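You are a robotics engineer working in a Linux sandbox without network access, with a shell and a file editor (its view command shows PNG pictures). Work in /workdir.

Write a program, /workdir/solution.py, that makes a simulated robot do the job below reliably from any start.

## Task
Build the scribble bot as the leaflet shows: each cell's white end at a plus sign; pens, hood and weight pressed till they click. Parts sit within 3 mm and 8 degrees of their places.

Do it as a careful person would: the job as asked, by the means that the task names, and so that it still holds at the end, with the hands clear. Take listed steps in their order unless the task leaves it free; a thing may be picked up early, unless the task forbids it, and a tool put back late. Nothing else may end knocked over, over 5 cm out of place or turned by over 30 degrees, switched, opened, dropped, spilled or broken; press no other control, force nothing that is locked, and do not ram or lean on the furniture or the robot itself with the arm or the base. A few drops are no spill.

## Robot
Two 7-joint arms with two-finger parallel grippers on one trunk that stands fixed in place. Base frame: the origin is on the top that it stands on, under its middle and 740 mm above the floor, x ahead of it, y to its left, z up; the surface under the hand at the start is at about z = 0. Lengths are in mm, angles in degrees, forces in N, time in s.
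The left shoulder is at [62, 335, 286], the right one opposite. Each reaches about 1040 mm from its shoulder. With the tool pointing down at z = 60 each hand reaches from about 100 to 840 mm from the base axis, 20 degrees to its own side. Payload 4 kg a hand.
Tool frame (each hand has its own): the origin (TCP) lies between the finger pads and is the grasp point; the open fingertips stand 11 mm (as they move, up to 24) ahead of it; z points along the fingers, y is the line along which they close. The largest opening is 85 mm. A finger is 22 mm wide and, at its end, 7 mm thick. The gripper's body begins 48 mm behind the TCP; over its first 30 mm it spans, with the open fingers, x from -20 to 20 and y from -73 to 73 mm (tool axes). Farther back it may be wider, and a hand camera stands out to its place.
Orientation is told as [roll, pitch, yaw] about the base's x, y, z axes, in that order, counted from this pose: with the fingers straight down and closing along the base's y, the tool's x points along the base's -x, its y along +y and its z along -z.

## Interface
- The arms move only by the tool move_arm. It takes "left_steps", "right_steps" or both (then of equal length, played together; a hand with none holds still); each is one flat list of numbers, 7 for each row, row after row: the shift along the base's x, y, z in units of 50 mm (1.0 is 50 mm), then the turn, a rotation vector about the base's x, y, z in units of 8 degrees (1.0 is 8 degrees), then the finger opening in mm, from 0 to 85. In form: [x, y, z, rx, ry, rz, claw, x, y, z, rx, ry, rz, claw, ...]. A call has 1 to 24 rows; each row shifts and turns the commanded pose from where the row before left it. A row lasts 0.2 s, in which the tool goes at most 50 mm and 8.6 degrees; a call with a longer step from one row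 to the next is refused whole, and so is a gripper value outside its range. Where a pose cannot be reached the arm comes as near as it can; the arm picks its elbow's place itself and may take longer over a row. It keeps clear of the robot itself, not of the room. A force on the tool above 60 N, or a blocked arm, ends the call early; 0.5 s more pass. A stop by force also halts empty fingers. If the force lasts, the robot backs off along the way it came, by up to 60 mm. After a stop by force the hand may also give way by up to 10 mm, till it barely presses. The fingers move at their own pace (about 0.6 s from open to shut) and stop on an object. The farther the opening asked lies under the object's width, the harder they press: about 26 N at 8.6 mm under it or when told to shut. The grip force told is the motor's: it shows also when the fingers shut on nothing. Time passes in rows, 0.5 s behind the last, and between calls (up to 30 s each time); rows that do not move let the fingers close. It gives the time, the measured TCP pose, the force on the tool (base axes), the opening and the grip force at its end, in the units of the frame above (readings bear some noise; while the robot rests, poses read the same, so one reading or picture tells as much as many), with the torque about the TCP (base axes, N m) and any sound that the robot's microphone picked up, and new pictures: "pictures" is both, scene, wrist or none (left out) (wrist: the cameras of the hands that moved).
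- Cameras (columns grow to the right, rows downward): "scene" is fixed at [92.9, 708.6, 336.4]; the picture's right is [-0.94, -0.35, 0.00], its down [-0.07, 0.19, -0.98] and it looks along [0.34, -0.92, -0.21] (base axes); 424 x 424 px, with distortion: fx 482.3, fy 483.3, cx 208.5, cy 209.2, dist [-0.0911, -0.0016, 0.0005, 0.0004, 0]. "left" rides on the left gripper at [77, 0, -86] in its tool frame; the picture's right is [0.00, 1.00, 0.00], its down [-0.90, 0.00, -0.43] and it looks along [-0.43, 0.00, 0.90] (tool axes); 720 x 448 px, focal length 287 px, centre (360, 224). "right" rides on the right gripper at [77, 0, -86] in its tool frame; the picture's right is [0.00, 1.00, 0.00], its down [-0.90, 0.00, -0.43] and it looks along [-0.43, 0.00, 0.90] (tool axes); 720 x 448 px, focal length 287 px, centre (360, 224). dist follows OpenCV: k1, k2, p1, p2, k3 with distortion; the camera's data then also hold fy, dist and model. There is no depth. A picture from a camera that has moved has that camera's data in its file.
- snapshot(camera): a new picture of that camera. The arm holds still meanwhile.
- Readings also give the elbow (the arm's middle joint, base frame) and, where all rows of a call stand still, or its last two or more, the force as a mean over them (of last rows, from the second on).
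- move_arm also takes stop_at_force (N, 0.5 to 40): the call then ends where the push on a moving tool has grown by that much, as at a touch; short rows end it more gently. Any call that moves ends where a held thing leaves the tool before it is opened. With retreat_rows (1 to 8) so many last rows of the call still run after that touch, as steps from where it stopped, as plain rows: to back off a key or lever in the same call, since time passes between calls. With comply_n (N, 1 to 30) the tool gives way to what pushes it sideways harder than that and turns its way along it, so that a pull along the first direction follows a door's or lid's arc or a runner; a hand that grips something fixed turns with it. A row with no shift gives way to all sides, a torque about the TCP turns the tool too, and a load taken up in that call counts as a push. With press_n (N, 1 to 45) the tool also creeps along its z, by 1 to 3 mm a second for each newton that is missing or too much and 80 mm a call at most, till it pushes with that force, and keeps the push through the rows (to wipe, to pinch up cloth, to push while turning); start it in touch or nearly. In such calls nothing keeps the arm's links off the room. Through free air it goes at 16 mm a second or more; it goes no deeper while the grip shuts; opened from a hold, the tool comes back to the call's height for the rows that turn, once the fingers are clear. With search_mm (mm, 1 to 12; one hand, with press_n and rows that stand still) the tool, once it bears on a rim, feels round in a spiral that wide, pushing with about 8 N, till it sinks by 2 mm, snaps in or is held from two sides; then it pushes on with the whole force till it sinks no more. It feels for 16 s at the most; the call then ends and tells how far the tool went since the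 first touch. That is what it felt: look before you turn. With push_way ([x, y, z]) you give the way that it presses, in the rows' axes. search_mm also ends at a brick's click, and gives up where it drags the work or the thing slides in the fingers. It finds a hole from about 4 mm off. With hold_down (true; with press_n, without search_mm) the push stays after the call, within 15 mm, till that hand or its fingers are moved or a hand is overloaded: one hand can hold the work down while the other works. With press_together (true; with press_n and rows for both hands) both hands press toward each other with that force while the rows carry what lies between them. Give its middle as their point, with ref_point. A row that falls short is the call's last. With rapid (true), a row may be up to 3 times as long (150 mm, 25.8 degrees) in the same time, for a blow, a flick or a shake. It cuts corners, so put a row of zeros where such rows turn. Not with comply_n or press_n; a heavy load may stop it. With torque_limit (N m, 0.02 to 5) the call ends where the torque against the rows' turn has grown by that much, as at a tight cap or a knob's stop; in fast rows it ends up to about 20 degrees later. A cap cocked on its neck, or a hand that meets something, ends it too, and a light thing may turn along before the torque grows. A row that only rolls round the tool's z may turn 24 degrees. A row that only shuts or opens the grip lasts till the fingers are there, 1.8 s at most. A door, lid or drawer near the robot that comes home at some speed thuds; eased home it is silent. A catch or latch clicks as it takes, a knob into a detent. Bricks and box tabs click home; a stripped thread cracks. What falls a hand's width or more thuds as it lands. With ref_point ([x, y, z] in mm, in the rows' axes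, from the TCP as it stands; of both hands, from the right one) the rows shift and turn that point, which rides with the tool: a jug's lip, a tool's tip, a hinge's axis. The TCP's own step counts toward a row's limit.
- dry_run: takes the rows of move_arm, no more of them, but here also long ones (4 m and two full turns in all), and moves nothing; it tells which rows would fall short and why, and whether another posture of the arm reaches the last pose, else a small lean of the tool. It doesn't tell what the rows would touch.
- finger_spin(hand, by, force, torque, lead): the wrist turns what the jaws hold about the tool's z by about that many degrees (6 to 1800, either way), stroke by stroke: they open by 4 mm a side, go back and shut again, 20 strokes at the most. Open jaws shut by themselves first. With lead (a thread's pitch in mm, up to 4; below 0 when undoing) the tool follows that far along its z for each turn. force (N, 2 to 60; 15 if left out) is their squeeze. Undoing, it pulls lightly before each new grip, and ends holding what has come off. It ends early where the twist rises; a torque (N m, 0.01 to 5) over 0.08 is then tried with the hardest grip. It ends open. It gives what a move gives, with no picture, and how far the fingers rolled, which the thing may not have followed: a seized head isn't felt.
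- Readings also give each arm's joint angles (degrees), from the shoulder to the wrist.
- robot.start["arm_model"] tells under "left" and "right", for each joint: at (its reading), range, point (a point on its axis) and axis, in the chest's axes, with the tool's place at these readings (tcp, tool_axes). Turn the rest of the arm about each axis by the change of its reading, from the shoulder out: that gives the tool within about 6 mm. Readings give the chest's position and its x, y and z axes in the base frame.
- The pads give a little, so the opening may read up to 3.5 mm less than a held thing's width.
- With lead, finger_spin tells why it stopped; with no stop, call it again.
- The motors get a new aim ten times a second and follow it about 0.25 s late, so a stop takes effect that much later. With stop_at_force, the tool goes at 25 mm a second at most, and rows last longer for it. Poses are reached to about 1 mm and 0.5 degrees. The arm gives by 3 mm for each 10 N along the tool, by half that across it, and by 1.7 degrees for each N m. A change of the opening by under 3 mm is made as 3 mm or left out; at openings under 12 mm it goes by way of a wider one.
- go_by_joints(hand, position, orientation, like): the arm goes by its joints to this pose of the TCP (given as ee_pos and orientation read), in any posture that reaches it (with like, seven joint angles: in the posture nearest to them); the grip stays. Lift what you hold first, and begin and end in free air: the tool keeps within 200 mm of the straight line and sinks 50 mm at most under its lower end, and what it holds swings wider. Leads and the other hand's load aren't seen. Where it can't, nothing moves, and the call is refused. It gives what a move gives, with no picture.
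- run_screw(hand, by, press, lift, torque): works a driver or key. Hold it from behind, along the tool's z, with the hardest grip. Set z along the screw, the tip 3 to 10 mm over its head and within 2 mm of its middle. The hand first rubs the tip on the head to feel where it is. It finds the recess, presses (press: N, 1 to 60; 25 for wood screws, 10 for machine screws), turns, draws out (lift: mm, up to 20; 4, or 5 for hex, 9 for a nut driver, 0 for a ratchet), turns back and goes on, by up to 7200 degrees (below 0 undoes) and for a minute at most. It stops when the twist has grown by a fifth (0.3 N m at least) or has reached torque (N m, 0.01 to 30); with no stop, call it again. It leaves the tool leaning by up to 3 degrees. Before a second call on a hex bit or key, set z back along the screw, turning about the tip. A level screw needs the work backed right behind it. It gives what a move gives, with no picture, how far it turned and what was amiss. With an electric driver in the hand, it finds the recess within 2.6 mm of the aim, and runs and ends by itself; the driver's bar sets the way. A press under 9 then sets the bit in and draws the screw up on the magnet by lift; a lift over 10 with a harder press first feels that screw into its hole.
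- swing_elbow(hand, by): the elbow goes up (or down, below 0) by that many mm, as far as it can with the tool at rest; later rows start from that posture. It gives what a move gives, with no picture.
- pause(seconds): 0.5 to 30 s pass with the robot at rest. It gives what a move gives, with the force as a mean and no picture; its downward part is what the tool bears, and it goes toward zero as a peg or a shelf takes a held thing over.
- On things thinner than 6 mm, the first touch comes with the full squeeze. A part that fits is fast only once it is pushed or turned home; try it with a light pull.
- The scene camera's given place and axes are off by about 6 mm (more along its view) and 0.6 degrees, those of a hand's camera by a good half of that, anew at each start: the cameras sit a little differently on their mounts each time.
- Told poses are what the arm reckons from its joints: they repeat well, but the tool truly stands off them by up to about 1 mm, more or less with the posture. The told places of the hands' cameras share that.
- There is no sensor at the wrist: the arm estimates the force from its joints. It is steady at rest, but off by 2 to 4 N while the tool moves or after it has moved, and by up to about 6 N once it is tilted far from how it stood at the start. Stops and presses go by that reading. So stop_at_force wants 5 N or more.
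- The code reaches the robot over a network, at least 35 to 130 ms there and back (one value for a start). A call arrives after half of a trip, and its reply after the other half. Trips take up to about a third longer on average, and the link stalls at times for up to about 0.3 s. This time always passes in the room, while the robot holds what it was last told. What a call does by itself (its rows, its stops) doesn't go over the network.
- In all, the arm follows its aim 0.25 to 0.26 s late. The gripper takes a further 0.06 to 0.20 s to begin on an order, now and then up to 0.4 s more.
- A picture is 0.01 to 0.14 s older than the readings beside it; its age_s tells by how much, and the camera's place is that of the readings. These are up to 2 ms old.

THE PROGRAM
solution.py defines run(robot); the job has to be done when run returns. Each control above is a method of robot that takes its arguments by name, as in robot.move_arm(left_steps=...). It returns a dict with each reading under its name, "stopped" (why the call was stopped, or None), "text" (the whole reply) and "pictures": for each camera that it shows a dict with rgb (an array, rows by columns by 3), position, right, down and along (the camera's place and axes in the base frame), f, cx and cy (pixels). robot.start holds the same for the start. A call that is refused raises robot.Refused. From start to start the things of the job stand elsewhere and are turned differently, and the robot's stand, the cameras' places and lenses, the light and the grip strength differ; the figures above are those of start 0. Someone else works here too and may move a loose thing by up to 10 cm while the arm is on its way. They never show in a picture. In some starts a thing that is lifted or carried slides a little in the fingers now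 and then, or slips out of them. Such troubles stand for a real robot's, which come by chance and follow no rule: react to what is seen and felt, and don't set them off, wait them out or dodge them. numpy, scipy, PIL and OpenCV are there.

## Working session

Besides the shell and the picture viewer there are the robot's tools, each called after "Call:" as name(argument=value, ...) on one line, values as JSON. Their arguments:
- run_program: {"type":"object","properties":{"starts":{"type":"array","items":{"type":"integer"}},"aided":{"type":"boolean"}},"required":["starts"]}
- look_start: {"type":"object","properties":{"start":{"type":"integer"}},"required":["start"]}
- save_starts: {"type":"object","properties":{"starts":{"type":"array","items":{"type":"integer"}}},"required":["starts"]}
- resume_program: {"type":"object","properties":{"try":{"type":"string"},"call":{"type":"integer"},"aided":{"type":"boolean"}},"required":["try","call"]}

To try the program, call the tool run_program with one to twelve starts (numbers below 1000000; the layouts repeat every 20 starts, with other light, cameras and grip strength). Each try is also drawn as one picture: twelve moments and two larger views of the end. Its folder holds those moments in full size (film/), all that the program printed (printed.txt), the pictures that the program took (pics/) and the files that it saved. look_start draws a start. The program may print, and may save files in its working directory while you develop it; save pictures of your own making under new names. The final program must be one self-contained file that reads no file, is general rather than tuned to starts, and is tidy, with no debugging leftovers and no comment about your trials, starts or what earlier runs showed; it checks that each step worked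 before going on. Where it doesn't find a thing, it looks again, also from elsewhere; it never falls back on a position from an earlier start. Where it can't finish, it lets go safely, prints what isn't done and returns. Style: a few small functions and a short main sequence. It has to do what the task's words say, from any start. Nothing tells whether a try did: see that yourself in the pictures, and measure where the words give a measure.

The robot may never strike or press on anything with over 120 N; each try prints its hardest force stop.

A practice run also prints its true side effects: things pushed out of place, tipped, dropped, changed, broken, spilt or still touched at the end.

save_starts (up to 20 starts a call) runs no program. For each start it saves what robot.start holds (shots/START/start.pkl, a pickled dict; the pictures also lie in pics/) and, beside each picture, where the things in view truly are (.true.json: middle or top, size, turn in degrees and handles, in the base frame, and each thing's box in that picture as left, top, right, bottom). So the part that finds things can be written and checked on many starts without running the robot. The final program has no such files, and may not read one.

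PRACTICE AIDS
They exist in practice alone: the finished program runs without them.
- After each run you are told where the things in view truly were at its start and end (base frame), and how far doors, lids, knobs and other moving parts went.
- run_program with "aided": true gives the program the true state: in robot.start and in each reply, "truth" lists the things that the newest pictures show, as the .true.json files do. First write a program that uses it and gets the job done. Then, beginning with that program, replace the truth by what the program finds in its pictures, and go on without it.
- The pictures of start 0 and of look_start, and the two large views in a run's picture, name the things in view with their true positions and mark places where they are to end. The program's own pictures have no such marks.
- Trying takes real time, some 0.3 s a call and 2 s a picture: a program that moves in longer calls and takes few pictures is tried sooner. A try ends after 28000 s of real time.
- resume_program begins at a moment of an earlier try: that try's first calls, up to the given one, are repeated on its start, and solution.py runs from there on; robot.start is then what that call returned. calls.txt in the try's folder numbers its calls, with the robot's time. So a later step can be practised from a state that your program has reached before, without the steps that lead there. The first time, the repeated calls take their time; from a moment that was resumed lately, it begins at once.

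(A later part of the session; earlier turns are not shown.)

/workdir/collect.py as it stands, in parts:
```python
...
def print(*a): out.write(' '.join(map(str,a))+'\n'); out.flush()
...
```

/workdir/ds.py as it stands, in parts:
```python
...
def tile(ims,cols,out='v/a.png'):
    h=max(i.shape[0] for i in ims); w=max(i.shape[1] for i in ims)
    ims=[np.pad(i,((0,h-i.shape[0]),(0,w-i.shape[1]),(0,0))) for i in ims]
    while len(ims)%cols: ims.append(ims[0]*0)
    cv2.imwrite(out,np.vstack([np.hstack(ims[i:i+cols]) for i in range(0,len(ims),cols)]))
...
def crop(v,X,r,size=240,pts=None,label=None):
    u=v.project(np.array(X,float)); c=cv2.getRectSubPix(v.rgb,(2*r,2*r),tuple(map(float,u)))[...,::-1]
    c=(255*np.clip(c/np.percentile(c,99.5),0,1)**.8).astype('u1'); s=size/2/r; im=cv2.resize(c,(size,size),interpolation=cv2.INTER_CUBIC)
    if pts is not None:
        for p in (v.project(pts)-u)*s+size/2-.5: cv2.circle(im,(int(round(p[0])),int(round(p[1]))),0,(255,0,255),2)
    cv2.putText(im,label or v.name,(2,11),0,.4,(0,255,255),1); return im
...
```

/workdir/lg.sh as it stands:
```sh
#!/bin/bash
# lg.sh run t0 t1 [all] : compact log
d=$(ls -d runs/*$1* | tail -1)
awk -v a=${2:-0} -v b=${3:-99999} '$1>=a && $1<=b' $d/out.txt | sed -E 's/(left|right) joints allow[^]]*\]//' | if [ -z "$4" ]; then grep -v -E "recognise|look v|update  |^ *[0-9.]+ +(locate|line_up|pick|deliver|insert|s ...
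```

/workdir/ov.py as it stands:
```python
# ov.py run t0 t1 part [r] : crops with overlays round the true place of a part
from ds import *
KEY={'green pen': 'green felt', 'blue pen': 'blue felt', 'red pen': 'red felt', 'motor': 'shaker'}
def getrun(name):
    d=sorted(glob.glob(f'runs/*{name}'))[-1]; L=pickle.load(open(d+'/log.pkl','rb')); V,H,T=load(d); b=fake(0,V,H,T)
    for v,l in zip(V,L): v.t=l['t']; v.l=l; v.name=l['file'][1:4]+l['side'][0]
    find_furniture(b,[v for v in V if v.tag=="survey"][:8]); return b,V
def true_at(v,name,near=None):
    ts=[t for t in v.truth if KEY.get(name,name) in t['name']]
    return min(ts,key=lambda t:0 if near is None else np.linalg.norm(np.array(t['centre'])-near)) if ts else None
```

Call:
run_program(starts=[12,13,11,2,8,7], aided=true)

```text
start 12: the program ran to its end; ended at 2594 s after 1460 calls; force stops 0; side effects: none; picture: runs/022_start12/film.png
truly, at the start (base frame, mm): round cell middle [212.0, 196.0, 19.0], turned -85.0 degrees; round cell middle [225.0, 60.0, 19.0], turned 115.0 degrees; shaker motor middle [409.0, -130.0, 41.0], turned 78.0 degrees; red felt pen middle [385.0, 265.0, 57.0], turned -90.0 degrees; blue felt pen middle [385.0, 210.0, 57.0], turned -90.0 degrees; green felt pen middle [385.0, 155.0, 57.0], turned -90.0 degrees; motor hood middle [257.0, -73.0, 29.0], turned 42.0 degrees; wobble weight middle [233.0, -281.0, 18.0], turned 3.0 degrees; bot leaflet middle [608.0, -13.0, 133.0], turned -92.0 degrees; bot deck middle [330.0, -7.0, 71.0], turned -90.0 degrees; blue project board middle [330.0, 0.0, 31.0], turned -90.0 degrees; green club t-shirt middle [619.0, 410.0, 35.0], its own corners (two of the hem, then the upper outer ends) [[538.0, 415.0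, 2.0], [614.0, 433.0, 1.0], [635.0, 312.0, 1.0], [558.0, 483.0, 3.0]], the middle of its top edge [710.0, 358.0, 2.0], 17% lying open
truly, at the end (base frame, mm): round cell middle [313.0, 31.0, 69.0], turned -90.0 degrees; round cell middle [346.0, 32.0, 69.0], turned 90.0 degrees; red felt pen middle [282.0, 48.0, 59.0], turned 46.0 degrees; blue felt pen middle [378.0, 48.0, 59.0], turned 44.0 degrees; green felt pen middle [329.0, -62.0, 59.0], turned 161.0 degrees; motor hood middle [330.0, -22.0, 93.0], turned -155.0 degrees; wobble weight middle [330.0, -32.0, 118.0], turned -89.0 degrees; bot deck middle [330.0, -7.0, 71.0], turned -90.0 degrees; blue project board middle [330.0, 0.0, 31.0], turned -90.0 degrees; green club t-shirt middle [619.0, 410.0, 35.0], its own corners (two of the hem, then the upper outer ends) [[538.0, 415.0, 2.0], [614.0, 433.0, 1.0], [635.0, 312.0, 1.0], [558.0, 483.0, 3.0]], the middle of its top edge [710.0, 358.0, 2.0], 17% lying open; bot leaflet middle [608.0, -13.0, 133.0], turned -92.0 degrees
The scribble bot is built.
t=2594 cpu=241 views=199 wall=223 Dc swl swl swl 534:heard: thud Dc Dm 825:heard: thud set_down:motor@834 swr 1078:heard: thud Dh 1251:heard: thud Dg swr swr Db Dr swr swr swr 2119:heard: thud Dw

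start 13: the program ran to its end; ended at 593 s after 341 calls; force stops 0; side effects: none; picture: runs/022_start13/film.png
truly, at the start (base frame, mm): round cell middle [415.0, 317.0, 19.0], turned -127.0 degrees; round cell middle [229.0, 235.0, 19.0], turned 29.0 degrees; shaker motor middle [452.0, 90.0, 41.0], turned -42.0 degrees; red felt pen middle [385.0, 265.0, 57.0], turned -90.0 degrees; blue felt pen middle [385.0, 210.0, 57.0], turned -90.0 degrees; green felt pen middle [385.0, 155.0, 57.0], turned -90.0 degrees; motor hood middle [287.0, -269.0, 29.0], turned -76.0 degrees; wobble weight middle [409.0, -254.0, 18.0], turned 36.0 degrees; bot deck middle [330.0, -7.0, 71.0], turned -90.0 degrees; green club t-shirt middle [619.0, 410.0, 35.0], its own corners (two of the hem, then the upper outer ends) [[538.0, 415.0, 2.0], [614.0, 433.0, 1.0], [635.0, 312.0, 1.0], [558.0, 483.0, 3.0]], the middle of its top edge [711.0, 358.0, 2.0], 17% lying open; blue project board middle [330.0, 0.0, 31.0], turned -90.0 degrees; bot leaflet middle [599.0, -5.0, 133.0], turned -89.0 degrees
truly, at the end (base frame, mm): round cell middle [575.0, 357.0, 11.0], turned 19.0 degrees; round cell middle [229.0, 235.0, 19.0], turned 29.0 degrees; shaker motor middle [452.0, 90.0, 41.0], turned -42.0 degrees; red felt pen middle [385.0, 264.0, 57.0], turned -95.0 degrees; blue felt pen middle [385.0, 210.0, 57.0], turned -90.0 degrees; green felt pen middle [385.0, 155.0, 57.0], turned -90.0 degrees; motor hood middle [287.0, -269.0, 29.0], turned -76.0 degrees; wobble weight middle [409.0, -254.0, 18.0], turned 36.0 degrees; green club t-shirt middle [620.0, 411.0, 35.0], its own corners (two of the hem, then the upper outer ends) [[538.0, 415.0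, 2.0], [614.0, 433.0, 1.0], [635.0, 312.0, 1.0], [558.0, 483.0, 3.0]], the middle of its top edge [711.0, 358.0, 2.0], 17% lying open; blue club t-shirt middle [620.0, -412.0, 37.0], its own corners (two of the hem, then the upper outer ends) [[632.0, -480.0, 2.0], [602.0, -435.0, 2.0], [610.0, -302.0, 1.0], [683.0, -426.0, 5.0]], the middle of its top edge [627.0, -375.0, 56.0], 17% lying open
Stopped: the cell is not to be found.
Not done: cell, cell, motor, hood, green pen, blue pen, red pen, weight
t=593 cpu=74 views=56 wall=231 Dc

start 11: the program ran to its end; ended at 3317 s after 1768 calls; force stops 0; side effects: none; picture: runs/022_start11/film.png
truly, at the start (base frame, mm): round cell middle [229.0, 169.0, 19.0], turned 39.0 degrees; round cell middle [202.0, 68.0, 19.0], turned 58.0 degrees; shaker motor middle [511.0, -176.0, 14.0], turned 101.0 degrees; red felt pen middle [385.0, 265.0, 57.0], turned -90.0 degrees; blue felt pen middle [385.0, 210.0, 57.0], turned -90.0 degrees; green felt pen middle [385.0, 155.0, 57.0], turned -90.0 degrees; motor hood middle [213.0, -31.0, 29.0], turned 134.0 degrees; wobble weight middle [457.0, -253.0, 18.0], turned -32.0 degrees; bot deck middle [330.0, -7.0, 71.0], turned -90.0 degrees; bot leaflet middle [607.0, 61.0, 133.0], turned -87.0 degrees; blue project board middle [330.0, 0.0, 31.0], turned -90.0 degrees; green club t-shirt middle [619.0, 410.0, 35.0], its own corners (two of the hem, then the upper outer ends) [[538.0, 415.0, 2.0], [614.0, 433.0, 1.0], [635.0, 312.0, 1.0], [558.0, 483.0, 3.0]], the middle of its top edge [710.0, 358.0, 2.0], 17% lying open; blue club t-shirt middle [620.0, -412.0, 37.0], its own corners (two of the hem, then the upper outer ends) [[632.0, -479.0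, 2.0], [602.0, -435.0, 2.0], [611.0, -302.0, 1.0], [684.0, -426.0, 5.0]], the middle of its top edge [627.0, -375.0, 56.0], 17% lying open
truly, at the end (base frame, mm): round cell middle [351.0, 29.0, 73.0], turned 90.0 degrees; round cell middle [319.0, 29.0, 77.0], turned -90.0 degrees; red felt pen middle [286.0, 45.0, 72.0], turned 114.0 degrees; blue felt pen middle [381.0, 46.0, 61.0], turned 53.0 degrees; green felt pen middle [333.0, -64.0, 61.0], turned 80.0 degrees; motor hood middle [337.0, -26.0, 96.0], turned -78.0 degrees; wobble weight middle [331.0, -28.0, 120.0], turned -93.0 degrees; bot deck middle [335.0, -10.0, 75.0], turned -90.0 degrees; green club t-shirt middle [619.0, 410.0, 35.0], its own corners (two of the hem, then the upper outer ends) [[538.0, 415.0, 2.0], [614.0, 433.0, 1.0], [635.0, 312.0, 1.0], [558.0, 483.0, 3.0]], the middle of its top edge [710.0, 358.0, 2.0], 17% lying open; blue project board middle [330.0, 0.0, 31.0], turned -90.0 degrees; bot leaflet middle [607.0, 61.0, 133.0], turned -87.0 degrees
Not done: hood, green pen, red pen
t=3317 cpu=302 views=247 wall=109 Dc 303:heard: thud Dc Dm 982:heard: thud Dh Dg 1395:heard: thud Db 1576:heard: thud swr swr swr 1837:heard: thud Dr 1949:reach swr swr Dw 2223:heard: thud in_seat:weight@2593 2670:heard: pop 2889:left the swr in_seat:hood@3231 in_seat:green pen@3279 in_seat:red pen@3315

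start 2: the program ran to its end; ended at 2332 s after 1266 calls; force stops 0; side effects: none; picture: runs/022_start2/film.png
truly, at the start (base frame, mm): round cell middle [420.0, 232.0, 19.0], turned -75.0 degrees; round cell middle [231.0, 190.0, 19.0], turned 121.0 degrees; shaker motor middle [466.0, -119.0, 41.0], turned -151.0 degrees; red felt pen middle [385.0, 265.0, 57.0], turned -90.0 degrees; blue felt pen middle [385.0, 210.0, 57.0], turned -90.0 degrees; green felt pen middle [385.0, 155.0, 57.0], turned -90.0 degrees; motor hood middle [456.0, -267.0, 29.0], turned -68.0 degrees; wobble weight middle [204.0, -33.0, 18.0], turned 44.0 degrees; bot deck middle [330.0, -7.0, 71.0], turned -90.0 degrees; bot leaflet middle [607.0, -4.0, 133.0], turned -93.0 degrees; blue project board middle [330.0, 0.0, 31.0], turned -90.0 degrees; green club t-shirt middle [619.0, 410.0, 35.0], its own corners (two of the hem, then the upper outer ends) [[538.0, 415.0, 2.0], [614.0, 433.0, 1.0], [635.0, 312.0, 1.0], [558.0, 483.0, 3.0]], the middle of its top edge [710.0, 358.0, 2.0], 17% lying open
truly, at the end (base frame, mm): round cell middle [314.0, 33.0, 69.0], turned -90.0 degrees; round cell middle [346.0, 32.0, 69.0], turned 90.0 degrees; red felt pen middle [282.0, 49.0, 59.0], turned -153.0 degrees; blue felt pen middle [378.0, 48.0, 59.0], turned 153.0 degrees; green felt pen middle [329.0, -62.0, 59.0], turned -129.0 degrees; motor hood middle [330.0, -22.0, 93.0], turned -161.0 degrees; wobble weight middle [329.0, -31.0, 118.0], turned -92.0 degrees; bot deck middle [330.0, -7.0, 71.0], turned -90.0 degrees; blue project board middle [330.0, 0.0, 31.0], turned -90.0 degrees; green club t-shirt middle [619.0, 410.0, 35.0], its own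 corners (two of the hem, then the upper outer ends) [[538.0, 415.0, 2.0], [614.0, 433.0, 1.0], [635.0, 312.0, 1.0], [558.0, 483.0, 3.0]], the middle of its top edge [710.0, 358.0, 2.0], 17% lying open; bot leaflet middle [607.0, -4.0, 133.0], turned -93.0 degrees
The scribble bot is built.
t=2332 cpu=212 views=174 wall=110 249:heard: thud Dc Dc Dm swr swr 869:heard: thud Dh Dg pick:green pen@1218 Db Dr swr swr swr Dw swl swl

start 8: the program ran to its end; ended at 1954 s after 1108 calls; force stops 0; side effects: none; picture: runs/022_start8/film.png
truly, at the start (base frame, mm): round cell middle [207.0, 240.0, 19.0], turned -14.0 degrees; round cell middle [219.0, 169.0, 19.0], turned 12.0 degrees; shaker motor middle [315.0, -198.0, 41.0], turned -46.0 degrees; red felt pen middle [385.0, 265.0, 57.0], turned -90.0 degrees; blue felt pen middle [385.0, 210.0, 57.0], turned -90.0 degrees; green felt pen middle [385.0, 155.0, 57.0], turned -90.0 degrees; motor hood middle [296.0, -287.0, 29.0], turned -79.0 degrees; wobble weight middle [217.0, -172.0, 18.0], turned -29.0 degrees; bot deck middle [330.0, -7.0, 71.0], turned -90.0 degrees; bot leaflet middle [608.0, 12.0, 133.0], turned -91.0 degrees; blue project board middle [330.0, 0.0, 31.0], turned -90.0 degrees; green club t-shirt middle [619.0, 410.0, 35.0], its own corners (two of the hem, then the upper outer ends) [[538.0, 415.0, 2.0], [614.0, 433.0, 1.0], [635.0, 312.0, 1.0], [558.0, 483.0, 3.0]], the middle of its top edge [710.0, 358.0, 2.0], 17% lying open
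truly, at the end (base frame, mm): round cell middle [346.0, 32.0, 69.0], turned 89.0 degrees; round cell middle [314.0, 32.0, 69.0], turned -90.0 degrees; red felt pen middle [282.0, 49.0, 59.0], turned -135.0 degrees; blue felt pen middle [378.0, 48.0, 59.0], turned 156.0 degrees; green felt pen middle [330.0, -62.0, 59.0], turned 87.0 degrees; motor hood middle [330.0, -22.0, 93.0], turned -11.0 degrees; wobble weight middle [330.0, -31.0, 118.0], turned -90.0 degrees; bot deck middle [330.0, -7.0, 71.0], turned -90.0 degrees; blue project board middle [330.0, 0.0, 31.0], turned -90.0 degrees; green club t-shirt middle [619.0, 410.0, 35.0], its own corners (two of the hem, then the upper outer ends) [[538.0, 415.0, 2.0], [614.0, 433.0, 1.0], [635.0, 312.0, 1.0], [558.0, 483.0, 3.0]], the middle of its top edge [710.0, 358.0, 2.0], 17% lying open; bot leaflet middle [608.0, 12.0, 133.0], turned -91.0 degrees
The scribble bot is built.
t=1954 cpu=123 views=149 wall=196 237:heard: thud Dc pick:cell@303 Dc 688:heard: thud Dm swr swr 867:heard: thud Dh 1074:heard: thud Dg 1350:heard: thud Db 1503:heard: thud Dr 1572:reach swr swr swr 1760:heard: thud Dw

start 7: the program ran to its end; ended at 1853 s after 944 calls; force stops 0; side effects: none; picture: runs/022_start7/film.png
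truly, at the start (base frame, mm): round cell middle [240.0, 317.0, 19.0], turned 131.0 degrees; round cell middle [212.0, 240.0, 19.0], turned -162.0 degrees; shaker motor middle [464.0, -144.0, 41.0], turned 37.0 degrees; red felt pen middle [385.0, 315.0, 57.0], turned -90.0 degrees; blue felt pen middle [385.0, 260.0, 57.0], turned -90.0 degrees; green felt pen middle [385.0, 205.0, 57.0], turned -90.0 degrees; motor hood middle [145.0, -145.0, 20.0], turned -90.0 degrees; wobble weight middle [270.0, -239.0, 18.0], turned -117.0 degrees; bot deck middle [330.0, 43.0, 71.0], turned -90.0 degrees; blue project board middle [330.0, 50.0, 31.0], turned -90.0 degrees; green club t-shirt middle [619.0, 460.0, 35.0], its own corners (two of the hem, then the upper outer ends) [[538.0, 465.0, 2.0], [614.0, 483.0, 1.0], [635.0, 362.0, 1.0], [558.0, 533.0, 3.0]], the middle of its top edge [711.0, 408.0, 2.0], 17% lying open; bot leaflet middle [607.0, 30.0, 133.0], turned -90.0 degrees
truly, at the end (base frame, mm): round cell middle [346.0, 83.0, 69.0], turned 90.0 degrees; round cell middle [314.0, 82.0, 69.0], turned -90.0 degrees; shaker motor middle [331.0, 28.0, 91.0], turned -75.0 degrees; blue felt pen middle [385.0, 260.0, 57.0], turned -90.0 degrees; green felt pen middle [490.0, -15.0, 7.0], turned -7.0 degrees; motor hood middle [330.0, 28.0, 93.0], turned -154.0 degrees; wobble weight middle [270.0, -239.0, 18.0], turned -117.0 degrees; bot deck middle [330.0, 43.0, 71.0], turned -90.0 degrees; bot leaflet middle [607.0, 30.0, 133.0], turned -90.0 degrees; blue project board middle [330.0, 50.0, 31.0], turned -90.0 degrees; blue club t-shirt middle [620.0, -362.0, 37.0], its own corners (two of the hem, then the upper outer ends) [[632.0, -430.0, 2.0], [602.0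, -385.0, 2.0], [610.0, -252.0, 1.0], [683.0, -376.0, 5.0]], the middle of its top edge [627.0, -325.0, 56.0], 17% lying open
Stopped: the green pen could not be seated.
Not done: green pen, blue pen, red pen, weight
t=1853 cpu=216 views=139 wall=143 Dc swl Dc Dm Dh Dg
```

```bash
cd /workdir; ./lg.sh 022_start11 2200 2690 | cut -c1-200; ./lg.sh 022_start11 2690 3330 | grep -E "shown|update|plan|pop|measure_deck" | cut -c1-190
```

```text
2215.4 lastlook <[403.9 -101.2 18. ] ax[0 0 100] hx-163> d [0.2 0.1 0. ] 0.89
2218.5 #1238 m r [412.7 -99.1 37.9] F [0.1 0.8 0.4] w 22.10 stop_at_force: 8 
2219.7 pick -> True 
2223.3 #1242 m r [405.3 -91.7 170.6] F [1.1 0.5 1.3] w 0.00 heard: thud | stopped in row 4 (right hand): the held thing left the tool; the commanded pose is now the measured one
2223.3 carry -> False 
2225.5 deliver -> False 
2257.4 update -> True weight <[424.4 -94.6 18. ] ax[0 0 100] hx85> TRUTH[425.0, -95.0, 18.0] yaw85.0 tilt180 err[-0.6 0.4 0. ] 
2286.2 update -> True weight <[424.4 -94.6 18. ] ax[0 0 100] hx86> TRUTH[425.0, -95.0, 18.0] yaw85.0 tilt180 err[-0.6 0.4 0. ] 
2286.2 plan -> [G(right weight w13.5 held<[9. -0. 20.] ax[0 0 -100] hx-0>) Goal(seat 0 <[329.9 -31.2 118. ] ax[0 0 100] hx-90>)] 
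2296.4 lastlook <[424.3 -94.8 18. ] ax[0 0 100] hx85> d [-0.1 0.8 0. ] 0.90
2299.4 #1288 m r [423.3 -103.6 38.2] F [0.2 0.2 1.1] w 22.30 stop_at_force: 8 
2300.4 pick -> True 
2310.2 carry -> True 
2312.1 measure_held  <[9.1 -0.1 20.2] ax[1 0 -100] hx0> m0.65 TRUTH[330.0, -32.0, 161.0] yaw-91.0 tilt180 err[-0.3 0.6 -0.1] 
2312.1 measure_deck  <[329.9 -1.4 0. ] ax[0 0 100] hx0> yaw0.1 m0.25 
2314.3 measure_held  <[9.1 -0.1 20. ] ax[2 -1 -100] hx0> m0.62 TRUTH[330.0, -33.0, 138.0] yaw-90.0 tilt180 err[-0.3 0.8 0.1] 
2314.3 measure_deck  <[330.2 -1.2 0. ] ax[0 0 100] hx0> yaw0.3 m0.31 
2316.5 #1304 m r [330.2 -22.2 146.4] F [-0.3 0.6 0.2] w 14.00 stop_at_force: 6 TOUCH
2317.9 #1305 m r [330.3 -22.1 146.4] F [-1.6 -0.7 7. ] w 14.00 press_n: 8 
2334.7 #1306 m r [331.3 -21.9 146.2] F [-1.6 1.8 7.5] w 14.00 press_n: 10, search_mm: 4 the right tool went since the first touch: [1.0, 0.3, 0.0]
2334.7 insert -> False 
2334.7 plan -> [G(right weight w13.5 held<[9.1 -0.1 20. ] ax[2 -1 -100] hx0>) Goal(seat 0 <[330.4 -32.2 118. ] ax[0 0 100] hx-90>)] 
2336.4 carry -> True 
2338.3 measure_held  <[9.3 -0.2 20.2] ax[7 -1 -100] hx0> m0.68 TRUTH[331.0, -33.0, 161.0] yaw-90.0 tilt178 err[-0.5 0.3 0. ] 
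2338.3 measure_deck  <[330.3 -0.5 0. ] ax[0 0 100] hx0> yaw0.3 m0.28 
2340.4 measure_held  <[9.5 -0.1 20. ] ax[7 -1 -100] hx1> m0.68 TRUTH[331.0, -32.0, 138.0] yaw-90.0 tilt179 err[-0.5 0.4 0.2] 
2340.4 measure_deck  <[330.9 0.1 0. ] ax[0 0 100] hx1> yaw0.6 m0.31 
2342.7 #1316 m r [330.5 -19.7 146.3] F [0.4 -0.2 2.1] w 14.00 stop_at_force: 6 TOUCH
2344.1 #1317 m r [330.6 -19.5 146.3] F [-0.3 -1.2 6.4] w 14.00 press_n: 8 
2360.9 #1318 m r [331.1 -19.5 146.2] F [-0.9 2.2 7.6] w 14.00 press_n: 10, search_mm: 4 the right tool went since the first touch: [0.5, 0.1, -0.1]
2360.9 insert -> False 
2360.9 plan -> [G(right weight w13.5 held<[9.5 -0.1 20. ] ax[7 -1 -100] hx1>) Goal(seat 0 <[331.2 -30.9 118. ] ax[0 0 100] hx-89>)] 
2362.6 carry -> True 
2364.5 measure_held  <[9.2 -0.1 20.2] ax[8 -1 -100] hx1> m0.67 TRUTH[331.0, -31.0, 161.0] yaw-89.0 tilt180 err[0.1 0.5 0.2] 
2364.5 measure_deck  <[330.8 1. 0. ] ax[0 0 100] hx1> yaw0.6 m0.31 
2366.6 measure_held  <[9.4 -0.1 20.1] ax[8 -1 -100] hx1> m0.67 TRUTH[331.0, -31.0, 138.0] yaw-89.0 tilt179 err[-0.5 0.5 0.6] 
2366.6 measure_deck  <[330.5 1.9 0. ] ax[0 0 100] hx0> yaw0.5 m0.34 
2368.9 #1328 m r [330.7 -18.1 146. ] F [0.2 0.1 1. ] w 14.00 stop_at_force: 6 TOUCH
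2370.3 #1329 m r [330.7 -18. 146. ] F [-1.3 -0.9 7.4] w 14.00 press_n: 8 
2387.1 #1330 m r [330.9 -19.9 145.5] F [0.9 1.7 6.5] w 14.00 press_n: 10, search_mm: 4 the right tool went since the first touch: [0.4, -1.9, -0.2]
2387.1 insert -> False 
2387.1 plan -> [G(right weight w13.5 held<[9.4 -0.1 20.1] ax[8 -1 -100] hx1>) Goal(board -7 <[280. -218.9 19.2] ax[0 0 100] hx150>)] 
2406.4 carry -> True 
2408.9 measure_held  <[8.8 0.1 20.4] ax[6 -2 -100] hx1> m0.82 TRUTH[280.0, -219.0, 54.0] yaw150.0 tilt178 err[0.4 0.1 -0.4] 
2411.0 measure_held  <[8.8 -0.1 20.4] ax[6 -2 -100] hx1> m0.80 TRUTH[279.0, -219.0, 32.0] yaw150.0 tilt178 err[0.7 -0.2 -0.3] 
2412.5 #1344 m r [288.3 -223.6 37.9] F [0.4 -0.2 0.5] w 14.00 stop_at_force: 6 
2412.5 set_down -> True 
2415.2 deliver -> False 
2456.7 update -> True weight <[279.8 -218.3 18. ] ax[0 0 100] hx150> TRUTH[280.0, -219.0, 18.0] yaw150.0 tilt180 err[-0.2 0.7 0. ] 
2456.7 plan -> [G(right weight w13.5 held<[-9. 0. 20.] ax[0 0 -100] hx180>) Goal(seat 0 <[330.8 -29.1 118. ] ax[0 0 100] hx-90>)] 
2475.1 lastlook <[279.3 -218.2 18. ] ax[0 0 100] hx150> d [-0.5 0.1 0. ] 0.82
2478.3 #1372 m r [286.7 -222.7 37.5] F [1.4 0.1 1.3] w 22.80 stop_at_force: 8 
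2479.5 pick -> True 
2487.5 carry -> True 
2489.4 measure_held  <[-9.6 0.1 19.8] ax[5 -1 -100] hx-180> m0.72 TRUTH[331.0, -29.0, 161.0] yaw-89.0 tilt180 err[-0.3 -0.4 -0.1] 
2489.4 measure_deck  <[330.8 1.4 0. ] ax[0 0 100] hx-0> yaw-0.0 m0.28 
2491.6 measure_held  <[-9.5 0.1 19.8] ax[6 -1 -100] hx180> m0.74 TRUTH[331.0, -30.0, 138.0] yaw-90.0 tilt177 err[-0.6 0.3 0.1] 
2491.6 measure_deck  <[330. 1.8 0. ] ax[0 0 100] hx-1> yaw-1.3 m0.38 
2493.8 #1387 m r [329.3 -20.2 146.1] F [0.7 1.1 0.7] w 14.00 stop_at_force: 6 TOUCH
2495.2 #1388 m r [329.5 -20. 146.1] F [-0.3 -0.3 7. ] w 14.00 press_n: 8 
2512.0 #1389 m r [330.2 -20.1 145.9] F [-0.4 2.2 8.2] w 14.00 press_n: 10, search_mm: 4 the right tool went since the first touch: [0.7, 0.0, -0.2]
2512.0 insert -> False 
2512.0 plan -> [G(right weight w13.5 held<[-9.5 0.1 19.8] ax[6 -1 -100] hx180>) Goal(seat 0 <[329.4 -29.2 118. ] ax[0 0 100] hx-91>)] 
2513.9 carry -> True 
2515.8 measure_held  <[-9.8 0.1 19.7] ax[10 -1 -100] hx180> m0.75 TRUTH[330.0, -30.0, 161.0] yaw-91.0 tilt179 err[-0.5 0.3 0. ] 
2515.8 measure_deck  <[329.4 2.7 0. ] ax[0 0 100] hx-2> yaw-1.6 m0.30 
2517.9 measure_held  <[-9.7 0.1 19.5] ax[10 -1 -99] hx180> m0.75 TRUTH[330.0, -28.0, 139.0] yaw-91.0 tilt177 err[-1.1 0.1 -0.4] 
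2517.9 measure_deck  <[330. 2.6 0. ] ax[0 0 100] hx-2> yaw-1.7 m0.31 
2520.2 #1399 m r [330.1 -20.5 145.9] F [0. -0.3 1.1] w 14.00 stop_at_force: 6 TOUCH
2521.6 #1400 m r [330. -20.5 145.9] F [0.5 -1. 7.2] w 14.00 press_n: 8 
2538.4 #1401 m r [331.5 -15.8 141.9] F [-0.4 3. 7.9] w 14.00 press_n: 10, search_mm: 4 the right tool went since the first touch: [1.3, 4.5, -3.8]
2538.4 insert -> True 
2541.2 deliver -> True 
2563.5 shown_in_seat -> False weight d[0.3 0.3 0.2] rot[-2.9 1.9 1.8] m0.26 TRUTH[333.0, -24.0, 121.0] yaw-82.0 tilt152 err[-3.6 -4.1 -2.8] 
2593.0 shown_in_seat -> False weight d[0.4 0.2 -1. ] rot[3.6 -4.6 -4.1] m0.24 TRUTH[333.0, -24.0, 121.0] yaw-82.0 tilt152 err[-3.5 -4.2 -4. ] 
2593.0 in_seat -> False 
2622.0 update -> True weight <[331.8 -22.9 122.7] ax[-16 40 -90] hx-83> TRUTH[333.0, -24.0, 121.0] yaw-82.0 tilt152 err[-1.2 1.1 1.7] 
2622.0 plan -> [None None] 
2622.0 shove weight
2668.4 #1452 m l [328.6 7.9 144.9] F [-0.3 -0.8 -2.3] w 0.00 stop_at_force: 8 
2670.2 #1453 m l [331.8 -15.6 146.3] F [-0.9 1.8 0. ] w 0.00 stop_at_force: 10 heard: pop
2671.4 shove  
2700.2 update -> False weight None 
2780.6 update -> True weight <[343.7 -37. 119.5] ax[0 0 100] hx42> TRUTH[343.0, -37.0, 119.0] yaw44.0 tilt172 err[0.7 0. 0.5] 
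2849.0 update -> True weight <[343.5 -37. 119.5] ax[0 0 100] hx42> TRUTH[343.0, -37.0, 119.0] yaw44.0 tilt172 err[0.5 -0. 0.5] 
2849.0 plan -> [G(left weight w13.5 held<[-9. -0. 20.] ax[0 0 -100] hx-180>) Goal(seat 0 <[329.1 -28.4 118. ] ax[0 0 100] hx-92>)] 
2925.1 update -> True weight <[390.2 -77.7 18. ] ax[0 0 100] hx131> TRUTH[389.0, -78.0, 18.0] yaw130.0 tilt180 err[1.2 0.3 0. ] 
2963.9 update -> True weight <[389.9 -77.9 18. ] ax[0 0 100] hx130> TRUTH[389.0, -78.0, 18.0] yaw130.0 tilt180 err[0.9 0.1 0. ] 
2963.9 plan -> [G(right weight w13.5 held<[-9. 0. 20.] ax[0 0 -100] hx180>) Goal(seat 0 <[329.1 -28.4 118. ] ax[0 0 100] hx-92>)] 
3004.2 measure_deck  <[329. 3. 0.] ax[0 0 100] hx-2> yaw-2.1 m0.20 
3006.4 measure_deck  <[329.3 2.7 0. ] ax[0 0 100] hx-2> yaw-2.3 m0.16 
3042.4 shown_in_seat -> False weight d[-0.3 0.1 0.7] rot[1. 0.7 -2.3] m0.45 TRUTH[326.0, -27.0, 121.0] yaw-90.0 tilt172 err[1.7 -1.1 -2.3] 
3072.2 shown_in_seat -> True weight d[-0.7 0.3 -0.2] rot[2.6 -2.2 2.7] m0.58 TRUTH[326.0, -27.0, 121.0] yaw-90.0 tilt172 err[1.2 -0.9 -3.2] 
3125.3 measure_deck  <[329.5 2.5 0. ] ax[0 0 100] hx-3> yaw-2.5 m0.14 
3125.3 shown_in_seat -> True cell d[1.3 -1.1 -1.8] rot[3.5 -0.1 1.6] m0.45 TRUTH[351.0, 29.0, 73.0] yaw90.0 tilt8 err[-2.8 3.8 -5.8] 
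3125.3 shown_in_seat -> False cell d[0.6 -0.1 0.9] rot[2.1 0.2 1. ] m0.36 TRUTH[319.0, 29.0, 77.0] yaw-90.0 tilt29 err[-3.5 6.2 -7.1] 
3153.3 shown_in_seat -> False cell d[0.4 -0.3 3.3] rot[-0.2 0. 2.2] m0.33 TRUTH[319.0, 29.0, 77.0] yaw-90.0 tilt29 err[-3.7 6. -4.7] 
3182.4 shown_in_seat -> True cell d[-0.1 0.2 -2.1] rot[4. -0.1 2.4] m0.49 TRUTH[319.0, 29.0, 77.0] yaw-90.0 tilt29 err[-4.2 6.5 -10.1] 
3182.4 shown_in_seat -> False hood d[0.5 0.1 -0.6] rot[-1.3 -0. -0.1] m0.15 TRUTH[337.0, -26.0, 96.0] yaw-78.0 tilt7 err[-8. 6.6 -4.1] 
3201.7 shown_in_seat -> False hood d[0.3 0.7 -0.3] rot[-2.4 0.6 0. ] m0.13 TRUTH[337.0, -26.0, 96.0] yaw-78.0 tilt7 err[-8.2 7.2 -3.8] 
3231.0 shown_in_seat -> False hood d[0.3 0.4 -1.6] rot[-2.5 -0.1 0.1] m0.22 TRUTH[337.0, -26.0, 96.0] yaw-78.0 tilt7 err[-8.2 6.9 -5.1] 
3231.0 shown_in_seat -> False green pen d[-0.1 -0.1 0.1] rot[-0. -0.9 0. ] m0.30 TRUTH[333.0, -64.0, 61.0] yaw80.0 tilt8 err[-6.4 4.4 -1.9] 
3249.7 shown_in_seat -> False green pen d[-0.1 0.9 -0.1] rot[-3. 0.6 -0. ] m0.01 TRUTH[333.0, -64.0, 61.0] yaw80.0 tilt8 err[-6.3 5.4 -2.1] 
3279.0 shown_in_seat -> False green pen d[0.2 0.8 -0.6] rot[2.2 1. 0. ] m0.29 TRUTH[333.0, -64.0, 61.0] yaw80.0 tilt8 err[-6. 5.3 -2.6] 
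3279.0 shown_in_seat -> True blue pen d[1.4 -0.7 -1.6] rot[-2. 1. -0.] m0.57 TRUTH[381.0, 46.0, 61.0] yaw53.0 tilt8 err[-0.1 2.1 -3.6] 
3279.0 shown_in_seat -> False red pen d[-0.2 -1. 2. ] rot[-0.3 -0.3 0. ] m0.25 TRUTH[286.0, 45.0, 72.0] yaw114.0 tilt7 err[-2.6 7.1 -11. ] 
3297.1 shown_in_seat -> False red pen d[-0.5 -1.8 0.5] rot[-3.5 0.3 0. ] m0.07 TRUTH[286.0, 45.0, 72.0] yaw114.0 tilt7 err[-2.9 6.2 -12.5] 
3314.9 shown_in_seat -> False red pen d[-0.2 -0. -1.1] rot[1.5 1.3 0. ] m0.44 TRUTH[286.0, 45.0, 72.0] yaw114.0 tilt7 err[-2.5 8. -14.1] 
3314.9 shown_in_seat -> True weight d[1.1 -0.4 0.6] rot[-0.3 3.8 1.5] m0.65 TRUTH[331.0, -28.0, 120.0] yaw-93.0 tilt173 err[-1.8 -0.9 -1.4] 
```

```bash
cd /workdir && grep -c "" /dev/null; for d in runs/01[4589]_* runs/022*; do echo -n "$(basename $d):"; awk '/install weight/{f=1} f&&/since the first touch/{match($0,/\[[^]]*\] *$/); printf "%s ", substr($0,RSTART,RLENGTH)}' $d/out.txt; echo -n " "; done; echo; python3 - <<'E'
from ov import *
b,V=getrun('022_start11'); ims=[]
for t0,t1 in ((2258,2297),(2416,2476),(2160,2216)):
    W=[v for v in V if t0<v.t<t1][-4:]
    t=true_at(W[0],'weight'); print(t['tilt']); ims+=[crop(v,t['centre'],40,300) for v in W]
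tile(ims,4)
E
```

```text
0
014_start10: 014_start11: 014_start2: 014_start7: 015_start11: 015_start14: 015_start16: 015_start17: 015_start2: 015_start7: 018_start40: 018_start44: 018_start45: 018_start46: 018_start49: 018_start55: 018_start58: 018_start59: 019_start11: 019_start12: 019_start13: 019_start2: 019_start3: 019_start8: 022_start11: 022_start12: 022_start13: 022_start2: 022_start7: 022_start8: 
180
180
180
```

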